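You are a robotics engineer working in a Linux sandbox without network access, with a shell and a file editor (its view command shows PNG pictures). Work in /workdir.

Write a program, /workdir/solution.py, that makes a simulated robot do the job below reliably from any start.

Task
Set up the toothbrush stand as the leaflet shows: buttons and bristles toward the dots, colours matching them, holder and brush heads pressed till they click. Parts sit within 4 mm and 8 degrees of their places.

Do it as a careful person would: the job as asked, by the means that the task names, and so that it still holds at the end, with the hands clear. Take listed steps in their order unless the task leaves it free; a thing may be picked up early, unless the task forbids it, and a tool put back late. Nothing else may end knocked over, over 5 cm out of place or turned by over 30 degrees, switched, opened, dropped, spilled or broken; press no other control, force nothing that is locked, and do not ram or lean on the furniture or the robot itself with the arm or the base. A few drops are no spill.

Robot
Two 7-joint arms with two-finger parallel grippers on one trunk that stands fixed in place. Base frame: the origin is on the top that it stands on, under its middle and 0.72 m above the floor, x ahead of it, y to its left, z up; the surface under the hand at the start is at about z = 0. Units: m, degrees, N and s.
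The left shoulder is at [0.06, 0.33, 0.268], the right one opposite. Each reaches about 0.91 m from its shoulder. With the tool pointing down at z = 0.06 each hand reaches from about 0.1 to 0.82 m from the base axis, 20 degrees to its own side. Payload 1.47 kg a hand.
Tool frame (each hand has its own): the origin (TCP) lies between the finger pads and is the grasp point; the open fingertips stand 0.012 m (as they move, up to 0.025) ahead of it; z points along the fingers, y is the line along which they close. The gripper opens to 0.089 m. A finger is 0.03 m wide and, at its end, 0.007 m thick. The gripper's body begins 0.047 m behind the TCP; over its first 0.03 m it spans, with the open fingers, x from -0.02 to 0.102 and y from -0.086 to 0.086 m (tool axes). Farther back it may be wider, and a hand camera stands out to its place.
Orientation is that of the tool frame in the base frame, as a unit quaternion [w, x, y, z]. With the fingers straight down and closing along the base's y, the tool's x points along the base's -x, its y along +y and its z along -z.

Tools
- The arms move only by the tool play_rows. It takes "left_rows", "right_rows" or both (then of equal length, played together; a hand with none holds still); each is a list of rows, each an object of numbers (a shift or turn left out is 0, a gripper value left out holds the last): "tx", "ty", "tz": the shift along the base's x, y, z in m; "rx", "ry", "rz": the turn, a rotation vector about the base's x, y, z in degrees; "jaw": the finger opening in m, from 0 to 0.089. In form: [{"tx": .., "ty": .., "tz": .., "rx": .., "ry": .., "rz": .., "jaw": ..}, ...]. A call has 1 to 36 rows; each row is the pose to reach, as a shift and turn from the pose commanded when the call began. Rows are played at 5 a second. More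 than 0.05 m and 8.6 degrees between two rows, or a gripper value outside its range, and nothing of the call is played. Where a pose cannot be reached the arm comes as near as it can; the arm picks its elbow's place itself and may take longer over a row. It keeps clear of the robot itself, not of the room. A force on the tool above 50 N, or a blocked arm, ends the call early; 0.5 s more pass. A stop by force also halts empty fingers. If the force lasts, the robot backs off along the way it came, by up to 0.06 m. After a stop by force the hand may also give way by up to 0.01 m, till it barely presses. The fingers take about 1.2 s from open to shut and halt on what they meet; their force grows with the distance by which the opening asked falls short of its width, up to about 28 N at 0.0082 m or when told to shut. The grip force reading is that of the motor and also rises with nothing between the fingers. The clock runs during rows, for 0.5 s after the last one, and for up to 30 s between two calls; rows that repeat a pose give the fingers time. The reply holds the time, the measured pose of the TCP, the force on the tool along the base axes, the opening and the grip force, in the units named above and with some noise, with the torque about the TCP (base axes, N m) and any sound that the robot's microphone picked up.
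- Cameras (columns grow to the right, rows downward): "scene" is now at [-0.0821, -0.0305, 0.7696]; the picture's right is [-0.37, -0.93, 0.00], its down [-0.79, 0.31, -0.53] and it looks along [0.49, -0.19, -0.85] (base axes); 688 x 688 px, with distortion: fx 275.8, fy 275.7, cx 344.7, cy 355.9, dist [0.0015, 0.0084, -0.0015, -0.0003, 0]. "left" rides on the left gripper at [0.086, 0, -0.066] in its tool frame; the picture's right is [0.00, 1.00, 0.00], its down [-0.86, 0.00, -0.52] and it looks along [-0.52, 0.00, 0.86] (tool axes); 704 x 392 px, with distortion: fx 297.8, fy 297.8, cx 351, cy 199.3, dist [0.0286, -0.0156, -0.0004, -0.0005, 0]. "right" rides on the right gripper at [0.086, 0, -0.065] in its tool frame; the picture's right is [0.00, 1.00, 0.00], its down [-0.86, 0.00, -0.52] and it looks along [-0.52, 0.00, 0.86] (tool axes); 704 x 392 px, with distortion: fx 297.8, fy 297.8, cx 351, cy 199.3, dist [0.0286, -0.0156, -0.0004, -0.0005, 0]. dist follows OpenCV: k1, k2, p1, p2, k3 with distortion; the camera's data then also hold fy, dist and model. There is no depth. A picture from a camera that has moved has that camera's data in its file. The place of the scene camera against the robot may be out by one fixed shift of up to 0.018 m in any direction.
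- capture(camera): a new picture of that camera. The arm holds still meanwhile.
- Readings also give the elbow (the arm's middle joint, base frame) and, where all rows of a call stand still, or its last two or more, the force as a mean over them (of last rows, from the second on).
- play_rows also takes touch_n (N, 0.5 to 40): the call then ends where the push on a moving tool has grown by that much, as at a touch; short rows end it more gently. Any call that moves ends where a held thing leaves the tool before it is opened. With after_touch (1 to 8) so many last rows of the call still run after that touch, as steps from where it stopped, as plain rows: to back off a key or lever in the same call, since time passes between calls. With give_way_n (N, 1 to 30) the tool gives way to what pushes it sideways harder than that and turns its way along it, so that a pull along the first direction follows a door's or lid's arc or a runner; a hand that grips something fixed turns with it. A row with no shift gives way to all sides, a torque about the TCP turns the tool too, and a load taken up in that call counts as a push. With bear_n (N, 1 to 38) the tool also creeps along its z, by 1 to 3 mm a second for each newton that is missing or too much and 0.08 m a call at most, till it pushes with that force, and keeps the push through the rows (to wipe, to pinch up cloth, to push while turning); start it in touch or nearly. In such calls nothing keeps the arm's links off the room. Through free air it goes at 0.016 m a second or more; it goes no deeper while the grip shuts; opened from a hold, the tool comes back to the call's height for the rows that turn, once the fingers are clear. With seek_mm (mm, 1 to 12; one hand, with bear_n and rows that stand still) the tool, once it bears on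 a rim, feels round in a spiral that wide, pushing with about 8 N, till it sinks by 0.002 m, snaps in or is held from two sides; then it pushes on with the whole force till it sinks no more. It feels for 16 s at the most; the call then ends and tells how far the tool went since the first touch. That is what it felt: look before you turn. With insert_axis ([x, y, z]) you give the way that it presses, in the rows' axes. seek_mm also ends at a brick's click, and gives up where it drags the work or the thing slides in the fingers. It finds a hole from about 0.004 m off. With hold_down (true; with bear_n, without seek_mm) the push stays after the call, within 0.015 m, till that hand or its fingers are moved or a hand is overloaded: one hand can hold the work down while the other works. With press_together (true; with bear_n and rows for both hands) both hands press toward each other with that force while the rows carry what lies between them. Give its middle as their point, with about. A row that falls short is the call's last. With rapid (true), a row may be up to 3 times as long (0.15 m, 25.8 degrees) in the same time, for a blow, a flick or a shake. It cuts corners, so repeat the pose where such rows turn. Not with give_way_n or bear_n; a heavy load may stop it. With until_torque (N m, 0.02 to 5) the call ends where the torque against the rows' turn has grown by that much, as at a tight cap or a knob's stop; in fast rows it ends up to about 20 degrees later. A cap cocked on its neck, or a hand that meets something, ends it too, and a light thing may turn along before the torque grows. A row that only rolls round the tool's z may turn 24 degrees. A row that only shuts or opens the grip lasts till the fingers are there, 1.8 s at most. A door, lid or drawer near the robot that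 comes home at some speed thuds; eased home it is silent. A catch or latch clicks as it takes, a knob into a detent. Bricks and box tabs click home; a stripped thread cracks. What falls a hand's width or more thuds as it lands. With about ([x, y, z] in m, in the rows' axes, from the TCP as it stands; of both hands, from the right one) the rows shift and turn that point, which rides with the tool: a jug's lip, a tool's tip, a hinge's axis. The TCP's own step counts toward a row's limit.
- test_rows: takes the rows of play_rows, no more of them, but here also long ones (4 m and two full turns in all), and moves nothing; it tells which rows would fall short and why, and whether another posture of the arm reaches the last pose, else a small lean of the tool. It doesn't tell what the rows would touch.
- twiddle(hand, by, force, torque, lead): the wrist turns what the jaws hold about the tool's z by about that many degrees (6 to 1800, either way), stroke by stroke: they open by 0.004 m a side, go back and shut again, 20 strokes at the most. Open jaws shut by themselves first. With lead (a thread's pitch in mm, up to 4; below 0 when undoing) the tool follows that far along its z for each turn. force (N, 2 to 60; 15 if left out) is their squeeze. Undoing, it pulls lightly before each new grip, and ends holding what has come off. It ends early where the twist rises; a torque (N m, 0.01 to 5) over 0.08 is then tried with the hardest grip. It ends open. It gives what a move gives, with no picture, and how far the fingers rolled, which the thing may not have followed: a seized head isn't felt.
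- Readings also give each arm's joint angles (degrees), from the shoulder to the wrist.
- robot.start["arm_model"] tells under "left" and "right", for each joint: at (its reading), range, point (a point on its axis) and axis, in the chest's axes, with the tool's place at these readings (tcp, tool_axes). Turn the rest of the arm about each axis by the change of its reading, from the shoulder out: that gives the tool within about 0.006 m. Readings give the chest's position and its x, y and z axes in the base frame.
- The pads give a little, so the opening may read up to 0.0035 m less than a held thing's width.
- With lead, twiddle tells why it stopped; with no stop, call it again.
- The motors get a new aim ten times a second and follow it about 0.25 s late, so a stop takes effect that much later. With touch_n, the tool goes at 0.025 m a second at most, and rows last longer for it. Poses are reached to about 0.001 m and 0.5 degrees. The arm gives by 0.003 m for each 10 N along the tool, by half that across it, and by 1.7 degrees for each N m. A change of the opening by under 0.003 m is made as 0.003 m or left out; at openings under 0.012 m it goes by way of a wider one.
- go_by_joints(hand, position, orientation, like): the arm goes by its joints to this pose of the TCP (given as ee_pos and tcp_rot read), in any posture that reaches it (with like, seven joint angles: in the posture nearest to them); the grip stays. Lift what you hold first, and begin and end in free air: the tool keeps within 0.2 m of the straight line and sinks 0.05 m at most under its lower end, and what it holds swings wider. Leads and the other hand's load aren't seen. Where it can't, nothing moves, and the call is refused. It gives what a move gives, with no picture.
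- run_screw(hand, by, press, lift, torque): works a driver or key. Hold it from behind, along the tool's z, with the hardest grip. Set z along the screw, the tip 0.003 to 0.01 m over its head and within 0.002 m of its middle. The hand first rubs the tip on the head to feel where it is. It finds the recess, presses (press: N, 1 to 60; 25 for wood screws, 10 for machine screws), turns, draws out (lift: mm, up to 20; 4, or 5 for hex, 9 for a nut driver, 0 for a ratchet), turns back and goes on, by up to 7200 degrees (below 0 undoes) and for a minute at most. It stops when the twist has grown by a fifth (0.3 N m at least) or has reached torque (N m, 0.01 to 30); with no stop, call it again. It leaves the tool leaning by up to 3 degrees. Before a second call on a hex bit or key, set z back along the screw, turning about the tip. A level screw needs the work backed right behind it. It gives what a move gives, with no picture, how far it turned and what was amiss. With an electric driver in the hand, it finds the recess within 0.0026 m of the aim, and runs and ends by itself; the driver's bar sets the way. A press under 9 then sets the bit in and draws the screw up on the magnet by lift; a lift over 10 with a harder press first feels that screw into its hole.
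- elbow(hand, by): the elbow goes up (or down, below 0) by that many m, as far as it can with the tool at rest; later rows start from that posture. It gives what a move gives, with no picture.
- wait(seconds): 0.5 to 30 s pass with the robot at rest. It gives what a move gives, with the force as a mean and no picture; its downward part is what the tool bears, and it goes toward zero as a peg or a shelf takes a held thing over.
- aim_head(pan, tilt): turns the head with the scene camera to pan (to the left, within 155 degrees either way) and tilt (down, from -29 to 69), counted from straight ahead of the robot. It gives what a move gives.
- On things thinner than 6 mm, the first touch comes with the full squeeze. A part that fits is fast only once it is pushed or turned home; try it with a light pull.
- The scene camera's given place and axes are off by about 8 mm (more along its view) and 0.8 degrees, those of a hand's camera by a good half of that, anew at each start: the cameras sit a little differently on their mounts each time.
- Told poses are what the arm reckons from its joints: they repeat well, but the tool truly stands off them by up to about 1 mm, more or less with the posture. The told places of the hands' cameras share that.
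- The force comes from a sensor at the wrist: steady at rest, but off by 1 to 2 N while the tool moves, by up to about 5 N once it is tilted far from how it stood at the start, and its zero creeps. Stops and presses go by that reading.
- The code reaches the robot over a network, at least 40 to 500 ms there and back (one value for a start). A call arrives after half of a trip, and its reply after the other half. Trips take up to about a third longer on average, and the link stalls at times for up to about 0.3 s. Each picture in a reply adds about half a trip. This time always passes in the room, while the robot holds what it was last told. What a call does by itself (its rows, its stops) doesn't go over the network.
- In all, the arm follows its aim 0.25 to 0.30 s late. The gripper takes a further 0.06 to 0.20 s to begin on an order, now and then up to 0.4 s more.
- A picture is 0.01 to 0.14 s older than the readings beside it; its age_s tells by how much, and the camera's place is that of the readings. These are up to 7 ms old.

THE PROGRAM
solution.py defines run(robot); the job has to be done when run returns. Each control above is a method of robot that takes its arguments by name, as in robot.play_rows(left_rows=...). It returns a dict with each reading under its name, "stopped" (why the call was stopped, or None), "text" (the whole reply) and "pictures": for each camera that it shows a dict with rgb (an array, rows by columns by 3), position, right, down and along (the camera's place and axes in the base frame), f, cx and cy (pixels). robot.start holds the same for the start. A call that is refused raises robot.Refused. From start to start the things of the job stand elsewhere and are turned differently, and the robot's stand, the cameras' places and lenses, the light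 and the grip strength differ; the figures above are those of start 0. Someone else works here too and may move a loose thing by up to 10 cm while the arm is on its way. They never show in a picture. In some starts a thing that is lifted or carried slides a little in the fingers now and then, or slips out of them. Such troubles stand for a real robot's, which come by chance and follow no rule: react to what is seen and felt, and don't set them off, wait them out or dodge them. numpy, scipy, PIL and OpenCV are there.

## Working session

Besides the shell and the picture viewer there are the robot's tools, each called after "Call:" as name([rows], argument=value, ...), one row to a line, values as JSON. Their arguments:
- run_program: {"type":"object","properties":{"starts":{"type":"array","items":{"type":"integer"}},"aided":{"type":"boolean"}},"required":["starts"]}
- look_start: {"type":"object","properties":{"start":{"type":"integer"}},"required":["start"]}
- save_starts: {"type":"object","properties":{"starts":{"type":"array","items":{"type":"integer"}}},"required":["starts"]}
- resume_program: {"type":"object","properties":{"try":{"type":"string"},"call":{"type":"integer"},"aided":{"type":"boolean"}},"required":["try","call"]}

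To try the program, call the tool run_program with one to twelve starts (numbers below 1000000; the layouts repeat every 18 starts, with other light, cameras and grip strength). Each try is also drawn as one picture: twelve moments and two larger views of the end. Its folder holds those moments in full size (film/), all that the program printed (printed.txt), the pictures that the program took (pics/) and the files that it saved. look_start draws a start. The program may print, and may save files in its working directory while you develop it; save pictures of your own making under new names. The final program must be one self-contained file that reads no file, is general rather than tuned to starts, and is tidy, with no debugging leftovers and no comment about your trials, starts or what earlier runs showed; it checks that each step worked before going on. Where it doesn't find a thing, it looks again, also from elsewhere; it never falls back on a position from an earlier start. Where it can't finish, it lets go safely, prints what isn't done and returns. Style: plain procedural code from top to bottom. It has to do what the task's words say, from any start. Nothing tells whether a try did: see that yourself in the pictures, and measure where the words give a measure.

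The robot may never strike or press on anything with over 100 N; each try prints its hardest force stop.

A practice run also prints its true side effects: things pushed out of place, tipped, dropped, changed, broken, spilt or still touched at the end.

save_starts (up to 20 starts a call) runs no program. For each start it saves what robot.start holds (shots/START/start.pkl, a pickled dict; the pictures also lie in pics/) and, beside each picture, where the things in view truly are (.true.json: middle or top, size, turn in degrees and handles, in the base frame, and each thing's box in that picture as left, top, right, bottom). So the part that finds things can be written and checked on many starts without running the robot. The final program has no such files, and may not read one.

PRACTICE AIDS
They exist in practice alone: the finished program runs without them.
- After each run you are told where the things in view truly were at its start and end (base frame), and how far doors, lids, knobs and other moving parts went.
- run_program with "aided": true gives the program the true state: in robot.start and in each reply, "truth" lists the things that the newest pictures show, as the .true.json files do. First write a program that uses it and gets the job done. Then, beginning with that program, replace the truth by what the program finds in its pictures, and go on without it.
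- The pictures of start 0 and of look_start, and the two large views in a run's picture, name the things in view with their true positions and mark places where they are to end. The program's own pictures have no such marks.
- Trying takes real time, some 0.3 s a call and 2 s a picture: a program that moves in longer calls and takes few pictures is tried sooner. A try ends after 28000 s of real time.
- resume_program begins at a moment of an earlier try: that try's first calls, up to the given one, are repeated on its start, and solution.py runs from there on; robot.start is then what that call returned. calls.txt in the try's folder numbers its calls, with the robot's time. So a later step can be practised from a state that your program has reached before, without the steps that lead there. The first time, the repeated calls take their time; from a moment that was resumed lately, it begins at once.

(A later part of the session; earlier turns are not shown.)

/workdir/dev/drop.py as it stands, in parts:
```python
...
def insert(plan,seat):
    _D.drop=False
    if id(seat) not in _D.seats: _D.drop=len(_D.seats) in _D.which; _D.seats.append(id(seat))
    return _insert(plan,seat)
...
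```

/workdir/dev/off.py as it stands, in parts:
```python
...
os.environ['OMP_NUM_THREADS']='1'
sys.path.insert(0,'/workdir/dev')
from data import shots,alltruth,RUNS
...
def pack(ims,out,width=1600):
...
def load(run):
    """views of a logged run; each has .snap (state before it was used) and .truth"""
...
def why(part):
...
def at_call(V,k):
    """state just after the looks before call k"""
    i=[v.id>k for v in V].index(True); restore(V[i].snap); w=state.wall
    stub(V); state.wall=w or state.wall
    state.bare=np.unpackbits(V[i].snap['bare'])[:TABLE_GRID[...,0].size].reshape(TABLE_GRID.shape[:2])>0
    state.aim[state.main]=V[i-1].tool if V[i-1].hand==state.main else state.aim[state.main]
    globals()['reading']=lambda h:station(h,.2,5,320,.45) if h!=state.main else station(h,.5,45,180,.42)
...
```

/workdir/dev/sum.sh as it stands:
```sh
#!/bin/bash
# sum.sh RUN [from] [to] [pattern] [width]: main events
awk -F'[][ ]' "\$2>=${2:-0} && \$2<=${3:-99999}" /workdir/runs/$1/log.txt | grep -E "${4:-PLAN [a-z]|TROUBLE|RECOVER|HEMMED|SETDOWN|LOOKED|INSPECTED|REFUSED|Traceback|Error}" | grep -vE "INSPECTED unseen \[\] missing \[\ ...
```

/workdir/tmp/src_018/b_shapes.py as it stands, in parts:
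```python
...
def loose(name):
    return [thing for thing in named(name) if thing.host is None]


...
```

View /workdir/tmp/a.png

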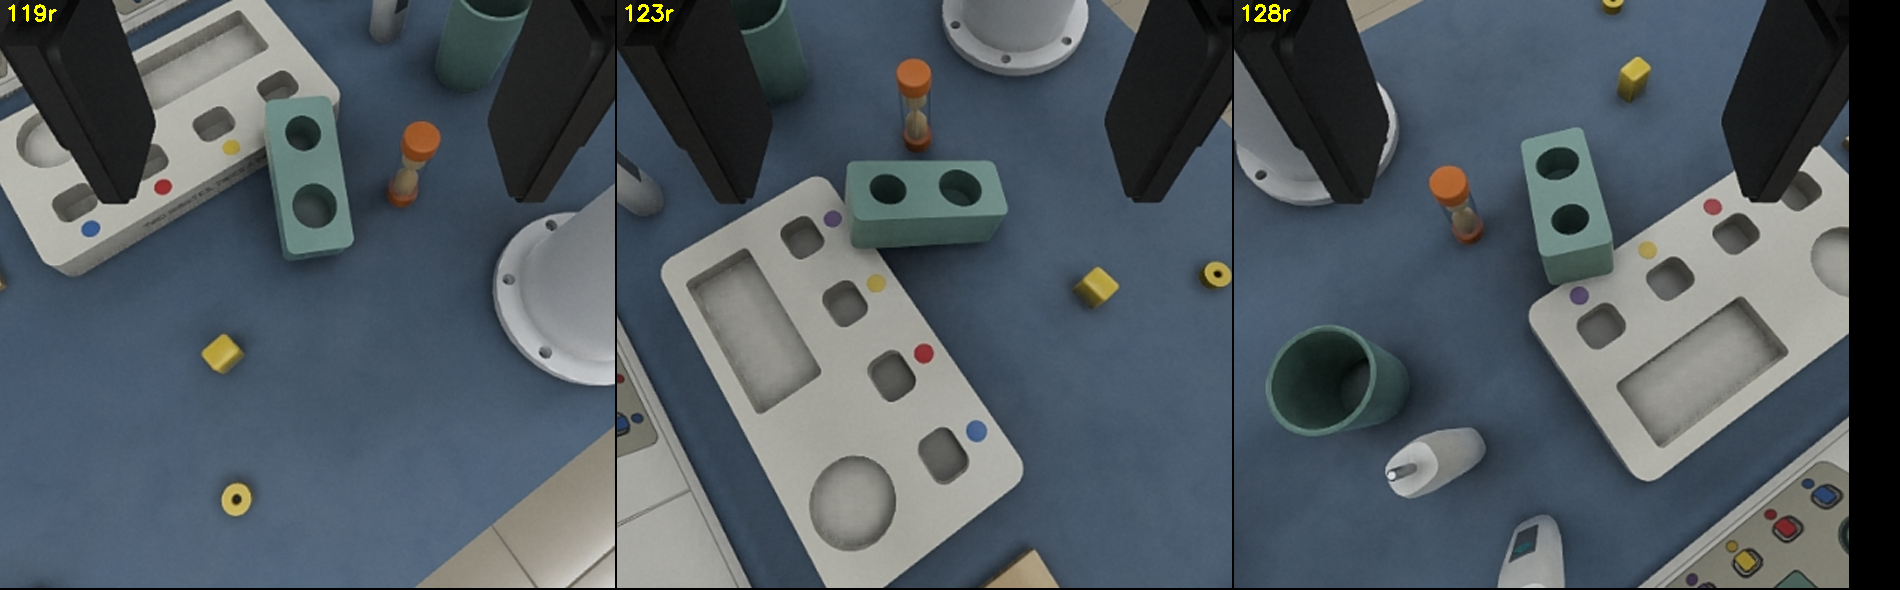

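```bash
cd /workdir; P='FORCED|PLAN [a-z]|TROUBLE|HEMMED|SETDOWN|LOOKED|RELAY|REFUSED|Traceback|Error'; echo == 1; dev/sum.sh 018_start1 370 418 "." 170 | grep -v "search\|fit \|PLAN \[\]" | uniq | head -50;
```

```text
== 1
[370 596s] l n19 [118.9 138.8 79.5] F [0.8, 0.2, -1.7] jaw 28.5/27.7 [82 -47 -13 180 -13 47 9] 
[371 597s] l n1 JOINTS [119.2 139. 80.3] F [0.5, 0.2, -1.5] jaw 28.5/27.9 [76 -47 -4 180 -5 47 3] 
[372 600s] l n8 [175.2 -41.9 57.4] F [0.8, 0.3, -1.5] jaw 28.5/27.5 [77 7 -4 140 1 40 -1] 
[373 600s] look left
[373 600s] GRIP handle d[-0. 0. 0.1] r[0. -0. 0.1] s0.55
[374 602s] l n5 t{4} [175. -41.5 42.6] F [0.7, 0.2, -1.7] jaw 28.5/27.9 
[375 605s] l n29 t{3} [175. -43.1 27.2] F [0.4, 0.6, -0.9] jaw 28.5/28.1 stop13: touch; 
[376 606s] l n19 t{3} [174.7 -42.5 27.2] F [0.6, 0.4, -0.6] jaw 28.5/27.8 stop3: touch; 
[376 606s] LOWER 3N left 19.9 side [-0.1 -0.2] thud
[377 608s] l n2 [174.7 -42.4 27.2] F [0.6, 0.4, -1.1] jaw 42.9/0.0 
[378 609s] l n6 [174.8 -42.5 62.5] F [0.6, 0.2, -0.7] jaw 42.9/0.1 [76 6 -4 140 1 40 -1] 
[380 614s] l n19 [219.3 -112.1 227.1] F [0.3, 0.4, -0.8] jaw 88.8/0.1 [68 0 3 117 0 63 107] 
[381 616s] l n6 [270.8 -73.8 227.4] F [0.2, -0.1, -0.5] jaw 88.8/0.1 [67 1 3 116 -16 68 113] 
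[382 616s] look left
[384 620s] l n16 [215. -145.5 226.8] F [0.8, 0.2, -0.8] jaw 88.8/0.1 [64 6 9 110 -1 64 20] 
[385 620s] l n1 JOINTS [215. -145.4 226.9] F [0.7, 0.2, -0.8] jaw 88.8/0.0 [64 6 9 110 -1 64 20] 
[386 622s] l n6 [253.5 -197.1 227.5] F [0.7, -0.2, -1.0] jaw 88.8/0.0 [69 8 2 112 -7 46 22] 
[387 622s] look left
[388 622s] test (row 9: the arm would meet the other arm; short by 0.019 m and 4.0 degrees; no clear posture reaches the last pose from here; it does with the tool tu
[389 622s] test (row 10: the arm would meet the other arm; short by 0.011 m and 0.0 degrees; no clear posture reaches the last pose from here; it does with the tool t
[390 622s] test (row 10: the arm would meet the other arm; short by 0.011 m and 0.0 degrees; no clear posture reaches the last pose from here; it does with the tool t
[390 622s] TROUBLE in travel : there is no free way for the left hand
[392 628s] l n24 [185.1 -112.8 227.3] F [0.3, 0.0, -1.0] jaw 88.8/0.1 [64 -2 11 119 0 62 -141] 
[393 629s] l n2 [183.9 -110.5 227.1] F [0.5, 0.0, -0.8] jaw 88.8/0.0 
[394 630s] l n1 JOINTS [184. -110.6 227.1] F [0.5, 0.1, -0.8] jaw 88.8/0.0 [64 -2 11 120 0 62 -149] 
[395 632s] l n6 [135.5 -67. 227.4] F [0.6, 0.4, -0.6] jaw 88.8/0.0 [64 -2 11 118 8 77 -151] 
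[396 632s] look left
[396 632s] review: missing []
[396 632s] found; missing []
[396 632s] LOOKED missing []
[396 632s] RELAY? handle [201.1 -127.5 12.1] y17.0 t90.0
[398 632s] PLAN handle 266 left w29 cost6.0 pick[39 -73 3 180 -30] place[44 -74 9 179 60]
[398 632s] cpu 2
[398 632s] TAKE handle [201.1 -127.5 12.1] y17.0 t90.0
[400 640s] l n24 [142.8 62.7 183.3] F [0.9, 0.0, -1.0] jaw 42.3/0.1 [48 -39 24 156 17 62 -15] 
[401 641s] l n1 JOINTS [143. 62.7 183.4] F [0.5, 0.0, -0.8] jaw 42.3/0.1 [68 -36 5 156 3 60 -3] 
[402 644s] l n8 [176. -44.3 65.6] F [0.8, -0.5, -1.2] jaw 42.3/0.1 [83 1 -12 167 -3 -18 2] 
[403 644s] look left
[404 645s] l n3 [174.1 -44.9 65.5] F [0.9, -0.5, -1.1] jaw 42.3/0.0 
[405 648s] l n10 t{5} [174.3 -45.1 30.2] F [1.0, -0.5, -0.9] jaw 42.3/0.1 
[406 649s] l n2 [174.2 -45.1 30.3] F [0.9, -0.5, -0.6] jaw 28.8/28.0 
[407 651s] l n7 [174.1 -44.6 60. ] F [0.9, -0.8, -2.4] jaw 28.8/27.6 [82 2 -11 167 -5 -20 3] 
[408 651s] look left
[408 651s] GRIP handle d[0.1 0.5 0. ] r[0.1 -0. -0.1] s0.63
[408 651s] SETDOWN handle [180. -75. 0.] y15.0 t0.0
[410 654s] l n8 [143.6 42.1 119.3] F [0.5, 0.2, -1.8] jaw 28.8/27.9 [62 -24 13 160 8 45 -7] 
[411 655s] l n1 JOINTS [143.6 42.2 119.2] F [0.4, 0.2, -2.1] jaw 28.8/27.5 [71 -24 3 160 2 44 -2] 
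[412 658s] l n12 [186. -91.5 116.7] F [0.1, 0.8, 0.0] jaw 28.8/27.6 [71 57 4 59 -3 124 1] 
[413 658s] look left
[413 658s] GRIP handle d[0. -0.1 0.3] r[0.1 0.1 -0.1] s0.60
```

```bash
cd /workdir; echo == 2; dev/sum.sh 018_start2 96 117 "." 190 | grep -v "search\|fit \|PLAN \[\]\|have" | uniq | head -50; grep -E "have (holder|handle|timer|tumbler|tube)|WALL" runs/018_start2/log.txt
```

```text
== 2
[96 149s] look left
[96 149s] found; missing []
[96 149s] review: missing []
[96 149s] found; missing []
[96 149s] mount [82.5 -0.6 -68.4] [88.7 1.9 -71.6]
[96 149s] RELAY? holder [95.8 123.7 -0. ] y57.5 t0.0
[99 185s] l n19 [436.4 449. 327.2] F [-0.2, 0.0, 0.0] jaw 88.7/0.0 [-10 -16 -6 118 -2 79 -69] 
[100 188s] l n13 [412.8 683.6 420.2] F [-0.3, 0.0, 0.2] jaw 88.7/0.1 [-28 8 -20 76 3 96 -2] 
[101 190s] l n1 JOINTS [412.8 683.5 420. ] F [-0.4, 0.2, 0.1] jaw 88.7/0.0 [-42 8 -3 76 0 96 0] 
[102 192s] l n5 [413. 683.4 419.7] F [-0.2, 0.0, 0.2] jaw 88.7/0.1 [-42 8 -3 76 0 96 0] 
[103 192s] test (row 12: the arm would meet the other arm; short by 0.048 m and 4.0 degrees; no clear posture reaches the last pose from here; it does with the tool t
[104 192s] test (row 12: the arm would meet the other arm; short by 0.051 m and 4.0 degrees; no clear posture reaches the last pose from here; it does with the tool t
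[106 192s] PLAN holder 70 right w46 cost12.7 pick[46 85 5 338 -30] place[24 68 5 339 -30]
[106 192s] cpu 4
[106 192s] TAKE holder [95.8 123.7 -0. ] y57.5 t0.0
[108 202s] r n20 [243. -249.2 439.9] F [0.1, 0.3, 0.0] jaw 60.1/0.0 [51 -49 -11 118 -9 110 55] 
[109 203s] r n1 JOINTS [242.8 -249.1 440.2] F [0.3, -0.1, 0.1] jaw 60.1/0.0 [30 -47 -3 119 -2 108 42] 
[110 208s] r n17 [181.5 -171.1 430.2] F [0.1, 0.0, 0.3] jaw 60.1/0.0 [78 -49 -11 120 -8 108 -48] 
[111 209s] r n1 JOINTS [181.4 -170.8 430. ] F [0.2, 0.3, 0.1] jaw 60.1/0.1 [58 -48 -2 121 -2 107 -60] 
[112 213s] r n16 [96.2 -132.9 420.7] F [0.4, -0.3, 0.0] jaw 60.1/0.0 [102 -50 -10 123 -8 107 -144] 
[113 214s] r n1 JOINTS [96.2 -132.8 420.8] F [0.2, 0.4, -0.1] jaw 60.1/0.0 [87 -49 -3 123 -3 106 -153] 
[114 217s] r n13 [96.2 100.5 146.5] F [0.4, 0.3, 0.2] jaw 60.1/0.1 [86 18 -8 106 12 82 -163] {'right hand out of reach, approached as far as the arm can': 'row 9 (row 9: the arm would meet t
[114 217s] TROUBLE in travel : the right hand was stopped on its way
[114 217s] RECOVER
[115 219s] r n2 [96.2 100.6 146.8] F [0.2, 0.1, 0.2] jaw 74.1/0.1 
[116 221s] r n9 [96. 100.5 207.4] F [0.2, 0.2, 0.0] jaw 74.1/0.0 [85 15 -6 101 11 90 -161] 
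[46 71s] WALL -45 [756, 289]
[96 149s]   have holder [ 95.8 123.7  -0. ] y57.5 t0.0
[96 149s]   have tumbler [223.5 181.    0. ] y0.4 t0.0
[96 149s]   have tube [254.7 -45.6  -0. ] y-103.0 t0.0
[96 149s]   have timer [154.1  86.1   0. ] y4.9 t0.0
[96 149s]   have handle [189.1  23.8  -0. ] y-116.9 t0.0
[96 149s]   have handle [259.7  82.5  -0. ] y-142.5 t0.0
[96 149s]   have handle [330.7  80.4   0. ] y-110.8 t0.0
[96 149s]   have handle [95.  12.2 -0. ] y-118.9 t0.0
```

```bash
cd /workdir; dev/sum.sh 018_start1 413 421 "." 170 | grep -v "search\|fit \|PLAN \[\]" | uniq | head -20; echo; dev/sum.sh 018_start1 300 370 "FORCED|PLAN [a-z]|TROUBLE|HEMMED|SETDOWN|LOOKED|RELAY" 170; dev/sum.sh 015_start2 0 200 "PLAN [a-z]|TAKE" | head -3;  dev/sum.sh 018_start2 114 114 . 500 | head -1; cat > tmp/t30.py <<'EOF'
import sys,time; sys.path.insert(0,'dev')
from off import *
V=load('018_start2'); at_call(V,96); why(loose('holder')[0])
EOF
python tmp/t30.py
```

```text
[413 658s] look left
[413 658s] GRIP handle d[0. -0.1 0.3] r[0.1 0.1 -0.1] s0.60
[414 661s] l n5 t{4} [186. -91.9 101.4] F [0.1, 0.9, 0.1] jaw 28.8/27.3 
[415 664s] l n29 t{3} [185.4 -92.5 86.6] F [-0.2, 0.8, 1.6] jaw 28.8/28.4 stop12: touch; 
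[416 665s] l n19 t{3} [185.4 -92.5 86.6] F [-0.2, 0.9, 1.7] jaw 28.8/28.0 stop3: touch; 
[416 665s] LOWER 3N left 20.0 side [-0.3 0.1] thud
[417 666s] l n2 [185.4 -92.5 86.6] F [-0.1, 0.8, 1.1] jaw 43.2/0.0 
[418 669s] l n12 [185.4 -92.3 178.2] F [0.0, 0.7, 0.9] jaw 43.2/0.1 [71 54 5 55 -3 132 1] 
[418 669s] TROUBLE in travel : there is no free way for the left hand
[418 669s] TROUBLE in look_again : the left arm can't get out of the way
[418 669s] RECOVER
[419 678s] l n2 [185.4 -92.3 178.1] F [0.1, 0.6, 1.0] jaw 57.3/0.0 
[420 682s] l n9 [185.8 -92.7 237.8] F [0.1, 0.9, 0.7] jaw 57.3/0.0 [51 72 79 39 -41 153 34] 
[420 682s] TROUBLE in travel : there is no free way for the left hand
[420 682s] TROUBLE in look_again : the left arm can't get out of the way
[421 689s] l n11 [185.8 -92.7 237.7] F [0.1, 1.0, 0.7] jaw 57.3/0.0 [51 72 79 39 -41 153 34] {'left hand out of reach, approached as far as the arm can': 'row 1 (row 1: t
[421 689s] END

[300 460s] PLAN handle 9 left w24 cost2.0 pick[31 -63 11 127 0] place[37 -22 12 246 0]
[324 502s] PLAN handle 11 left w24 cost0.5 pick[34 -52 11 93 0] place[40 -14 12 239 0]
[337 526s] FORCED DROP handle 7 28 [257.4 103.6 169.8] y-120.9 t0.3
[339 530s] TROUBLE in insert : forced drop
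[356 556s] LOOKED missing []
[356 556s] RELAY? handle [254.1 74.5 12.1] y121.6 t90.0
[358 556s] PLAN handle 488 left w29 cost3.5 pick[32 -69 3 276 6] place[39 -73 3 180 6]
[368 591s] SETDOWN handle [200.6 -126.9 12.1] y17.1 t90.0
[53 93s] PLAN holder 39 right w46 cost10.1 pick[45.7 85.4 5. 332.4 -36. ] place[21.8 34.1 5. 39.1 -36. ]
[53 93s] TAKE holder [95.7 123.5 -0. ] y57.7 t0.0
[75 188s] PLAN holder 39 None
[114 217s] r n13 [96.2 100.5 146.5] F [0.4, 0.3, 0.2] jaw 60.1/0.1 [86 18 -8 106 12 82 -163] {'right hand out of reach, approached as far as the arm can': 'row 9 (row 9: the arm would meet the other arm; short by 0.036 m and 3.0 degrees)'}
holder [ 95.8 123.7  -0. ] y57.5 t0.0 in leaflet frame [ 232. -367.   -0.]
  w46 yaw57 tilt0 self2.0 [1.6, 0.8] 0.0 post 0.0
  w46 yaw-123 tilt0 self2.0 [2.2, 0.0] 0.0014 timer 0.0
  w46 yaw57 tilt-12 self2.0 [inf, 0.9] 0.0005 timer 0.0
  w46 yaw-123 tilt12 self2.0 [inf, 0.0] 0.0005 timer 0.0
  w46 yaw57 tilt12 self2.0 [0.0, 0.8] 0.0 post 0.0
  w46 yaw-123 tilt-12 self2.0 [0.7, 0.0] 0.0002 timer 0.0
  w46 yaw57 tilt-24 self2.0 [inf, 0.9] 0.0016 timer 0.0
  w46 yaw-123 tilt24 self2.0 [inf, 0.0] 0.0016 timer 0.0
  w46 yaw57 tilt24 self2.0 [0.0, 0.7] 0.0 post 0.0
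  w46 yaw-123 tilt-24 self2.0 [0.8, 0.0] 0.0 post 0.0
  w46 yaw57 tilt-30 self2.0 [inf, 0.9] 0.0028 timer 0.0
  w46 yaw-123 tilt30 self2.0 [inf, 0.0] 0.0028 timer 0.0
  w46 yaw57 tilt30 self2.0 [0.0, 0.6] 0.0 handle 0.0
  w46 yaw-123 tilt-30 self2.0 [0.8, 0.0] 0.0 handle 0.0
  w46 yaw57 tilt-36 self2.0 [inf, 1.0] 0.0046 timer 0.0
  w46 yaw-123 tilt36 self2.0 [inf, 0.0] 0.0046 timer 0.0
  w46 yaw57 tilt36 self2.0 [0.0, 0.6] 0.0 handle 0.0
  w46 yaw-123 tilt-36 self2.0 [0.9, 0.0] 0.0 handle 0.0
  w46 yaw57 tilt-48 self2.0 [inf, 1.0] 0.0 tumbler 0.0
  w46 yaw-123 tilt48 self2.0 [inf, 0.0] 0.0 tumbler 0.0
  w46 yaw57 tilt48 self2.0 [7.0, 0.5] 0.0 handle 0.0
  w46 yaw-123 tilt-48 self2.0 [7.9, 0.0] 0.0 handle 0.0
  w46 yaw57 tilt-60 self2.0 [inf, 1.1] 0.0 tumbler 0.0
  w46 yaw-123 tilt60 self2.0 [inf, 0.0] 0.0 tumbler 0.0
  w46 yaw57 tilt60 self2.0 [7.0, 0.4] 0.0 handle 0.0
  w46 yaw-123 tilt-60 self2.0 [8.0, 0.0] 0.0 handle 0.0
```

```bash
cd /workdir; P='FORCED|PLAN [a-z]|TROUBLE|HEMMED|SETDOWN|LOOKED|RELAY|REFUSED|Traceback|Error|out of reach'; for s in 4 7 12; do echo == $s; dev/sum.sh 018_start$s 0 9999 "$P" 330 | awk '/FORCED|TROUBLE/{c=9} c>0{print;c--}' | sed 's/ F \[.*jaw [^ ]*//; s/out of reach, approached as far as the arm can//' | cut -c1-170 | uniq -f2 | head -40; done
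```

```text
== 4
[158 273s] FORCED DROP timer 1 11 [133.3 233. 69.3] y8.6 t0.0
[160 276s] TROUBLE in insert : forced drop
[162 281s] TROUBLE in travel : there is no free way for the left hand
[176 302s] LOOKED missing []
[176 302s] RELAY? timer [196.2 291.7 11.3] y-135.5 t90.0
[179 302s] PLAN timer 96 None
[188 323s] PLAN timer 2 None
[188 323s] PLAN timer 345 None
[188 323s] RELAY? timer [196.2 291.7 11.3] y-135.5 t90.0
[191 323s] PLAN timer 96 None
[191 323s] PLAN timer 2 None
[209 374s] FORCED DROP tube 4 21 [242.1 120.8 162.2] y36.0 t0.1
[211 377s] TROUBLE in insert : forced drop
[228 409s] LOOKED missing []
[228 409s] RELAY? tube [213.8 126.6 16.9] y-69.0 t83.5
[228 409s] RELAY? handle [207.1 69.5 -0. ] y-149.9 t0.0
[230 409s] PLAN handle 1074 left w24 cost1.3 pick[30 -61 11 91 0] place[45 -70 11 180 0]
[239 434s] SETDOWN handle [210. -90. 0.] y-70.3 t0.0
[264 476s] LOOKED missing []
[264 476s] RELAY? tube [213.8 126.6 16.9] y-69.0 t83.5
[353 632s] TROUBLE in travel : the left hand was stopped on its way
[368 660s] LOOKED missing []
[370 660s] PLAN tube 20 left w11 cost0.1 pick[47 38 11 122 0] place[27 3 14 131 0]
[405 725s] HEMMED ['timer'] 1
[405 725s] RELAY? timer [195.5 290.5 11.3] y-136.0 t90.0
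[405 725s] PLAN timer 35 None
[412 739s] PLAN timer 2 None
[412 739s] PLAN timer 288 None
[412 739s] RELAY? timer [195.5 290.5 11.3] y-136.0 t90.0
== 7
[592 907s] FORCED DROP head 2 15 [615. 417.9 77.8] y-137.6 t0.1
[594 910s] TROUBLE in insert : forced drop
[610 936s] LOOKED missing []
[612 936s] PLAN head 33 left w11 cost3.3 pick[56 9 5 123 0] place[28 -14 18 149 0]
[637 979s] PLAN head 12 left w11 cost1.9 pick[61 12 5 120 0] place[25 -25 18 160 0]
[679 1046s] PLAN blue cover 16 left w16 cost1.2 pick[62 -2 3 298 0] place[35 3 21 132 0]
[703 1088s] PLAN red cover 24 left w16 cost0.3 pick[40 33 3 209 0] place[31 -4 21 139 0]
[715 1108s] FORCED DROP red cover 10 20 [245.1 406.4 103. ] y-58.6 t0.2
[717 1110s] TROUBLE in insert : forced drop
[734 1137s] LOOKED missing []
[736 1137s] PLAN red cover 29 left w16 cost1.4 pick[20 22 3 187 12] place[31 -3 21 144 12]
[748 1159s] TROUBLE in travel : the left hand was stopped on its way
[764 1185s] LOOKED missing []
[764 1185s] RELAY? red cover [101.6 432.4 8.2] y-24.7 t90.0
[767 1185s] PLAN red cover 54 None
[767 1185s] RELAY? red cover [101.6 432.4 8.2] y-24.7 t90.0
[770 1185s] PLAN red cover 54 None
[772 1185s] PLAN yellow cover 20 left w16 cost0.1 pick[67 5 3 152 0] place[28 -13 21 148 0]
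[784 1233s] FORCED DROP yellow cover 16 23 [478.7 281.4 168. ] y53.3 t0.3
[786 1237s] TROUBLE in insert : forced drop
[801 1262s] LOOKED missing []
[801 1262s] RELAY? yellow cover [509.9 198.6 8.2] y39.1 t90.0
[803 1262s] PLAN purple cover 22 left w16 cost0.5 pick[39 -31 3 260 0] place[25 -24 21 159 0]
[840 1349s] HEMMED ['red cover', 'yellow cover'] 0
[840 1349s] RELAY? red cover [101.6 432.4 8.2] y-24.7 t90.0
[843 1349s] PLAN red cover 54 None
[843 1349s] RELAY? yellow cover [509.9 198.5 8.2] y51.0 t90.0
== 12
[102 161s] TROUBLE in travel : the right hand was stopped on its way
[104 165s] TROUBLE in travel : there is no free way for the right hand
[117 182s] LOOKED missing []
[119 182s] PLAN holder 4 right w46 cost3.7 pick[73 -9 5 299 24] place[26 -12 6 155 24]
[160 247s] HEMMED ['blue cover'] 1
[160 247s] RELAY? blue cover [123.5 -265.3 0. ] y108.5 t0.0
[165 247s] PLAN blue cover 1201 right w23 cost7.6 rough pick[9 46 4 187 36] place[41 -45 4 147 36]
[171 266s] r n9 [125.4 -261.1 109.7] [49 -35 8 169 -1 81 -9] {'right hand ': "row 6 (row 6: the arm would meet the robot's body; short by 0.039 m and 0.0 degrees)"}
[171 266s] TROUBLE in travel : the right hand was stopped on its way
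[173 269s] TROUBLE in travel : there is no free way for the right hand
[186 288s] LOOKED missing []
[188 288s] PLAN timer 342 right w23 cost0.0 pick[51 2 8 204 0] place[29 -15 10 209 0]
[214 328s] PLAN tube 25 right w11 cost0.2 pick[40 4 11 104 0] place[25 -9 14 143 0]
[250 381s] HEMMED ['blue cover'] 1
[250 381s] RELAY? blue cover [123.6 -265.3 0. ] y108.6 t0.0
[255 381s] PLAN blue cover 1201 right w23 cost7.9 rough pick[11 51 3 193 30] place[42 -46 3 158 30]
[261 400s] r n8 [126.7 -248.2 105.2] [56 -42 11 172 -1 78 -16] {'right hand ': "row 5 (row 5: the arm would meet the robot's body; short by 0.039 m and 0.0 degrees)"}
[261 400s] TROUBLE in travel : the right hand was stopped on its way
[263 404s] TROUBLE in travel : there is no free way for the right hand
[277 422s] LOOKED missing []
[279 422s] PLAN tumbler 732 right w57 cost1.4 pick[49 -17 8 207 12] place[17 12 9 181 12]
[293 444s] FORCED DROP tumbler 9 17 [548.1 -383.2 177. ] y-1.9 t11.7
[295 447s] TROUBLE in insert : forced drop
[309 469s] LOOKED missing []
[311 469s] PLAN tumbler 788 right w57 cost1.3 pick[46 -7 8 160 12] place[17 12 9 182 12]
[347 530s] HEMMED ['handle', 'blue cover'] 1
[347 530s] RELAY? handle [458.4 -401.2 12.1] y60.3 t90.0
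[347 530s] RELAY? blue cover [123.4 -265.1 0. ] y108.8 t0.0
[349 530s] PLAN blue cover 977 right w22 cost8.3 rough pick[11 46 3 181 24] place[41 -47 3 133 24]
[361 574s] SETDOWN blue cover [345. -615. 0.] y-45.0 t0.0
[389 615s] LOOKED missing []
[403 638s] FORCED DROP handle 3 10 [430.2 -416.1 84. ] y-68.7 t7.4
[405 640s] TROUBLE in insert : forced drop
[420 664s] LOOKED missing []
[422 664s] PLAN handle 15 right w29 cost3.9 pick[58 -6 11 205 24] place[12 0 12 204 24]
[444 704s] PLAN handle 4 right w24 cost1.4 pick[60 -17 11 174 12] place[16 -13 12 155 12]
[464 739s] RELAY? handle [436. -472.8 12.1] y-24.8 t90.0 [458.1 -390.3 12.1] y65.3 t90.0
[464 739s] RELAY? yellow ring [342.2 -293.9 0. ] y11.6 t0.0
[466 739s] PLAN yellow ring 588 right w18 cost0.8 pick[28 7 3 259 0] place[52 -27 3 255 0]
[476 785s] SETDOWN yellow ring [525. -570. 0.] y-27.3 t0.0
```

```bash
cd /workdir; for s in 4 7 12 17 11 13; do echo -n "$s: "; grep "look " runs/018_start$s/log.txt | sed 's/^\[\([0-9]*\) .*/\1/' | tr '\n' ' ' | cut -c1-900; echo; done; dev/sum.sh 018_start7 746 748 . 260; dev/sum.sh 018_start4 345 353 "PLAN|TAKE|SETD|held|TROU" 260
```

```text
4: 10 15 20 25 30 37 42 47 59 64 68 80 85 90 95 106 111 119 127 132 137 142 151 156 167 172 176 202 207 219 223 228 234 239 244 254 259 264 271 276 285 295 300 305 311 316 321 331 336 340 346 351 360 364 368 375 380 385 391 396 400 405 417 422 427 439 444 449 

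7: 10 15 20 25 30 37 42 47 59 64 68 82 87 92 97 106 111 119 130 134 138 145 150 158 166 170 175 180 189 194 199 205 214 219 227 233 238 243 248 257 262 269 275 280 285 290 297 302 310 316 325 330 338 344 351 356 364 370 379 384 390 400 406 410 414 423 428 433 439 446 451 456 462 469 474 480 490 496 501 507 513 518 522 527 534 539 545 555 561 566 571 579 585 590 601 605 610 616 621 627 635 642 647 653 662 667 672 677 685 690 695 701 708 713 724 729 734 741 746 755 759 764 777 782 793 797 801 808 813 819 825 830 835 840 855 859 864 879 883 888 

12: 9 14 19 24 29 36 41 46 58 63 67 79 84 89 94 109 113 117 126 131 137 145 150 155 160 178 182 186 195 200 206 212 219 224 230 236 240 245 250 268 273 277 286 291 301 305 309 315 320 326 332 337 342 347 356 361 370 379 384 389 396 401 411 415 420 426 431 436 442 448 453 458 464 471 476 481 492 496 501 506 511 516 522 526 531 537 542 547 

17: 9 14 19 24 29 36 41 46 58 63 67 81 86 91 96 104 109 120 124 129 135 140 146 154 158 162 167 176 181 189 199 208 213 220 226 230 235 240 247 252 262 266 271 277 282 287 293 297 302 308 313 318 

11: 10 15 20 25 30 37 42 47 59 64 68 80 85 90 95 104 109 117 126 132 137 142 151 156 162 168 176 181 191 199 204 209 214 221 226 232 240 245 250 255 264 269 278 284 293 298 306 312 319 324 330 336 342 347 353 359 364 368 373 379 384 390 400 407 412 417 423 429 434 440 446 452 457 462 472 477 481 486 492 497 507 511 516 522 527 532 540 546 551 556 565 571 576 586 590 595 602 610 614 619 625 630 635 644 648 652 659 666 670 674 680 687 692 697 703 711 715 720 727 734 739 744 750 758 762 767 776 783 788 793 799 807 811 816 825 832 837 842 848 856 860 865 874 881 885 889 896 904 908 913 922 929 934 939 945 953 957 962 971 978 982 986 993 1001 1005 1010 1016 1021 1026 1032 1037 1042 1047 1052 1059 1064 1069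 1080 1085 1090 1103 1120 1126 1135 1146 1153 1158 1163 1169 1177 1181 1186 1194 1199 1205 1215 1219 1223 1230 1235 1244 1254 1259 1264 1271 1276 1282 1290 1297 1302 1307 1316 1320 1324 1330 133

13: 9 14 19 24 29 36 41 46 58 63 67 81 86 91 96 104 113 117 122 133 138 146 154 159 164 169 175 180 187 198 202 207 214 219 225 231 238 243 249 255 260 265 270 278 283 290 296 301 306 311 318 323 331 337 345 350 357 363 369 374 380 386 395 400 410 415 420 427 432 438 444 449 453 458 466 471 477 483 490 495 503 509 521 526 534 540 547 556 560 566 574 579 587 593 598 603 608 617 622 628 636 643 648 656 664 671 676 684 695 704 709 719 724 729 738 745 750 755 762 766 771 777 782 787 793 797 802 

[746 1155s] look left
[746 1155s] GRIP red cover d[-0. -0. -0.2] r[-0. 0. 0.] s0.89
[746 1155s] INSERT red cover
[748 1159s] l n15 [257.2 297.8 270.4] F [-0.6, -0.7, 0.0] jaw 8.0/0.1 [8 -59 1 153 1 86 -37] stop15: the held thing left the tool {'heard': 'thud'}
[748 1159s] TROUBLE in travel : the left hand was stopped on its way
[748 1159s] RECOVER
[353 632s] l n14 [425.5 540. 172.3] F [0.4, 0.2, -0.3] jaw 1.6/0.0 [-39 -5 9 132 1 53 -57] stop7: the held thing left the tool 
[353 632s] TROUBLE in travel : the left hand was stopped on its way
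```

```bash
cd /workdir; cat > dev/mos.py <<'EOF'
"""mos.py run:id[:x0,y0,x1,y1] ... raw views side by side -> tmp/a.png"""
import sys; sys.path.insert(0,'/workdir/dev')
from off import *
ims=[]; cache={}; S=float(os.environ.get('S',1))
for a in sys.argv[1:]:
    run,k,*b=a.split(':'); run=run if '_' in run else os.environ.get('R','018')+'_start'+run
    if run not in cache: cache[run]=load(run)
    v=[v for v in cache[run] if v.id==int(k)][0]; b=[int(x) for x in (b[0] if b else os.environ.get('B','120,0,590,392')).split(',')]
    im=np.ascontiguousarray(cv2.resize(v.rgb[b[1]:b[3],b[0]:b[2],::-1],None,fx=S,fy=S,interpolation=cv2.INTER_CUBIC)[::-1,::-1]); cv2.putText(im,a,(5,20),0,.6,(0,255,255),2); ims.append(im)
pack(ims,'/workdir/tmp/a.png',int(os.environ.get('W',1420)))
EOF
dev/sum.sh 018_start11 0 700 'FORCED|TROUBLE|RELAY|TAKE head|search head.*/0.[5-9]' 170 | tail -12;  dev/sum.sh 018_start13 500 800 'FORCED|TROUBLE|RELAY|TAKE head|search head.*/0.[5-9]|PLAN [a-z]' 170 | uniq -f2 | head -20; python dev/mos.py 4:172 7:759 7:797 12:420 17:266 17:271
```

```text
[659 1272s] TROUBLE in take : the head is not where it was
[674 1306s] search head [-34. 1.7 7.7] y180.0 t88.0 cpu0.5 0.75/0.54[390. 586.] 0.61/0.26[418. 584.] 0.58/0.54[389. 586.] 0.54/0.49[394. 586.]
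[674 1306s] search head [-34. -1.7 7.7] y0.0 t88.0 cpu0.5 0.81/0.62[390. 586.] 0.59/0.27[419. 584.] 0.58/0.59[387. 586.] 0.53/0.53[394. 586.]
[674 1306s] search head [-34. -0. 7.4] y-90.0 t87.0 cpu0.5 0.84/0.60[390. 586.] 0.61/0.58[392. 586.] 0.59/0.66[387. 586.]
[674 1306s] RELAY? head [232.6 425. 26. ] y93.3 t0.0 [389.6 586.3 7.7] y-0.8 t88.0
[676 1306s] TAKE head [389.6 586.3 7.7] y-0.8 t88.0
[680 1321s] TROUBLE in take : the head is not where it was
[697 1353s] search head [-34. 1.7 7.7] y180.0 t88.0 cpu0.4 0.76/0.51[391. 586.] 0.58/0.54[390. 586.]
[697 1353s] search head [-34. -1.7 7.7] y0.0 t88.0 cpu0.5 0.81/0.60[390. 586.] 0.58/0.56[387. 586.] 0.54/0.49[396. 586.]
[697 1353s] search head [-34. -0. 7.4] y-90.0 t87.0 cpu0.5 0.84/0.61[391. 586.] 0.62/0.59[393. 586.] 0.59/0.63[387. 586.]
[697 1353s] RELAY? head [232.6 425. 26. ] y93.3 t0.0 [287.2 312.9 26. ] y-137.0 t0.0
[699 1353s] TAKE head [287.2 312.9 26. ] y-137.0 t0.0
[514 814s] PLAN yellow ring 286 right w18 cost2.7 pick[56 85 3 88 24] place[26 22 15 106 24]
[542 858s] PLAN purple ring 710 right w18 cost0.3 pick[32 78 3 225 0] place[29 11 15 230 0]
[549 874s] TROUBLE in take : the fingers did not get down to the purple ring
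[560 893s] TROUBLE in travel : there is no free way for the right hand
[568 905s] PLAN purple ring 710 right w18 cost0.4 pick[32 78 3 74 0] place[29 11 15 109 0]
[610 972s] PLAN head 15 right w11 cost1.4 pick[41 77 5 143 0] place[24 48 18 177 0]
[610 972s] TAKE head [153.3 66.1 8. ] y-49.8 t0.0
[638 1018s] PLAN head 8 right w11 cost2.9 pick[45 82 6 133 -12] place[25 34 18 195 -12]
[638 1018s] TAKE head [117.2 108.9 8. ] y-49.8 t0.0
[666 1062s] PLAN head 12 right w11 cost3.6 pick[36 62 6 155 -12] place[26 22 18 210 -12]
[666 1062s] TAKE head [225.6 -19.5 8. ] y-49.8 t0.0
[697 1112s] PLAN head 10 right w11 cost3.5 pick[38 70 6 141 -24] place[29 11 18 231 -24]
[697 1112s] TAKE head [189.4 23.4 8. ] y-49.8 t0.0
[711 1136s] FORCED DROP head 11 22 [140. -170.6 212.7] y-48.1 t23.9
[713 1138s] TROUBLE in insert : forced drop
[729 1165s] search head [-34. 1.7 7.7] y180.0 t88.0 cpu0.2 0.56/0.97[339. -495.]
[729 1165s] RELAY? head [336.4 -459.7 7.7] y98.9 t88.0
[731 1165s] PLAN head 545 right w11 cost3.6 pick[29 -21 3 122 4] place[38 -47 3 152 4]
[731 1165s] TAKE head [336.4 -459.7 7.7] y98.9 t88.0
[738 1185s] TROUBLE in take : the head is not where it was
```

View /workdir/tmp/a.png

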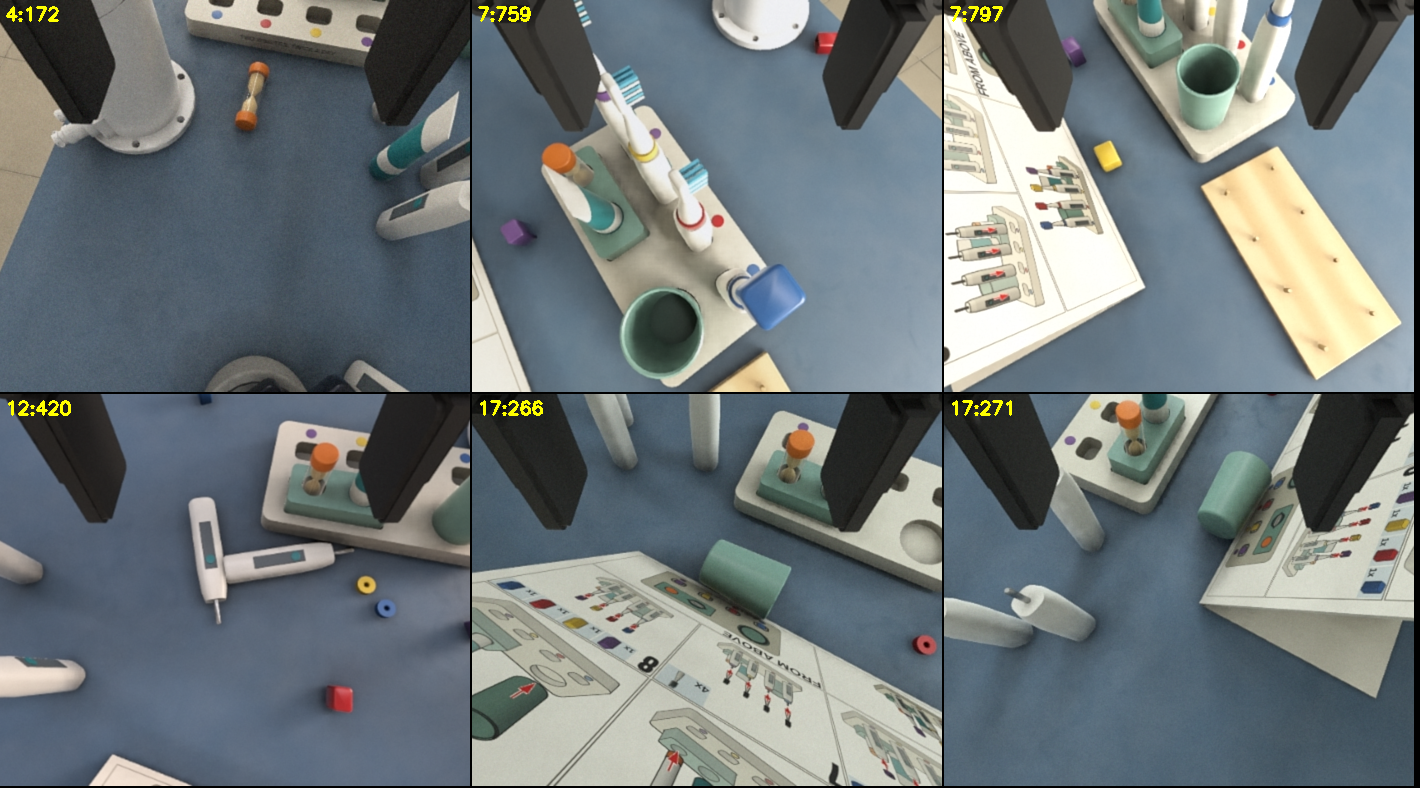

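```bash
cd /workdir; dev/sum.sh 018_start11 0 660 'FORCED|TROUBLE|RELAY|TAKE head|PLAN head|SETD' 150 | tail -12; dev/sum.sh 018_start13 731 800 'fit|TROUBLE|RELAY|search head|PLAN [a-z]|LOOKED' 150 | uniq -f2 | head -24; S=2 B=200,100,500,330 W=1820 python dev/mos.py 13:724 13:738 13:745 11:674 11:680 11:697
```

```text
[580 1103s] TROUBLE in insert : forced drop
[597 1132s] PLAN head 1 left w11 cost6.4 pick[18 -2 7 41 -12] place[26 4 18 33 -12]
[597 1132s] TAKE head [242.1 327.9 26. ] y-39.9 t0.0
[602 1147s] TROUBLE in take : the head is not where it was
[619 1183s] RELAY? head [453. 363.8 15.4] y-79.3 t87.0 [516. 374.2 7.7] y-175.7 t88.0
[621 1183s] PLAN head 109 left w11 cost5.6 pick[43 6 3 179 4] place[45 35 3 151 4]
[621 1183s] TAKE head [516. 374.2 7.7] y-175.7 t88.0
[630 1212s] SETDOWN head [453.7 589.8 7.7] y-174.7 t88.0
[652 1255s] RELAY? head [453.5 589.1 7.7] y-175.5 t88.0 [232.6 425. 26. ] y93.3 t0.0
[654 1255s] PLAN head 111 left w11 cost4.8 pick[44 36 3 124 -62] place[48 38 4 140 30]
[654 1255s] TAKE head [453.5 589.1 7.7] y-175.5 t88.0
[659 1272s] TROUBLE in take : the head is not where it was
[731 1165s] PLAN head 545 right w11 cost3.6 pick[29 -21 3 122 4] place[38 -47 3 152 4]
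[738 1185s] fit head s0.00 d[-0. -0. 0.] r[0. -0. -0.] at [336.4 -459.7 7.7] y98.9 t88.0
[738 1185s] fit head s0.00 d[-0. -0. 0.] r[-0. 0. 0.] at [336.4 -459.7 7.7] y98.9 t88.0
[738 1185s] fit head s0.00 d[-0. -0. 0.] r[0. 0. -0.] at [340.4 -459.7 7.7] y98.9 t88.0
[738 1185s] fit head s0.00 d[-0. -0. 0.] r[0. 0. -0.] at [332.4 -459.7 7.7] y98.9 t88.0
[738 1185s] fit head s0.00 d[-0. -0. 0.] r[0. 0. -0.] at [336.4 -455.7 7.7] y98.9 t88.0
[738 1185s] fit head s0.00 d[-0. -0. 0.] r[-0. 0. 0.] at [336.4 -463.7 7.7] y98.9 t88.0
[738 1185s] TROUBLE in take : the head is not where it was
[755 1210s] fit base s0.63 d[-0. 0.6 -0. ] r[0. 0. -0.] at [300.1 -194.8 0.3] y-44.6 t0.3
[755 1210s] search head [-34. 1.7 15.7] y180.0 t88.0 cpu0.1 0.37/0.61[229. -111.]
[755 1210s] search head [-34. 1.7 33.7] y180.0 t88.0 cpu0.2 0.51/0.42[378. -193.] 0.49/0.35[395. -208.] 0.49/0.43[234. -209.] 0.49/0.43[377. -192.]
[755 1210s] search head [-34. -1.7 33.7] y0.0 t88.0 cpu0.2 0.49/0.47[353. -168.] 0.47/0.39[364. -178.] 0.47/0.38[233. -209.]
[755 1210s] search head [-34. -0. 15.4] y-90.0 t87.0 cpu0.1 0.42/0.34[228. -116.]
[755 1210s] search head [-34. -0. 33.4] y-90.0 t87.0 cpu0.2 0.53/0.36[348. -163.] 0.53/0.43[412. -226.] 0.52/0.36[329. -143.] 0.51/0.36[362. -176.]
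[755 1210s] LOOKED missing []
[755 1210s] RELAY? head [352.5 -167.6 33.7] y-38.3 t88.0
[771 1246s] fit base s0.70 d[0.5 -0.2 0.1] r[-0. 0. 0.] at [299.8 -194.3 0.3] y-44.6 t0.3
[771 1246s] fit holder s0.71 d[0.1 -0.1 0. ] r[-0. -0. -0.] at [357.4 -207.4 12. ] y-44.6 t0.3
[771 1246s] fit timer s1.00 d[-0. 0. 0.] r[0. 0. 0.] at [377.6 -227.3 19.7] y30.4 t0.4
[771 1246s] fit tube s0.69 d[-0. -0. 0.] r[-0. -0. -0.] at [341.9 -192.4 25.6] y135.4 t0.4
[771 1246s] fit tumbler s0.89 d[-0.2 -0. -0.1] r[-0. 0. -0.] at [266.1 -117.1 15.5] y60.4 t0.4
[771 1246s] fit handle s0.72 d[0. 0.1 -0. ] r[-0. 0. -0.] at [301.1 -234.4 7.2] y-44.6 t0.4
[771 1246s] fit handle s0.68 d[-0.1 -0.2 -0.1] r[-0. 0. -0.] at [342.7 -275.4 7.5] y-44.6 t0.5
[771 1246s] fit blue ring s0.54 d[-0.1 -0.1 -0.1] r[-0. 0. -0.] at [218.2 -153.4 122.7] y75.4 t0.2
```

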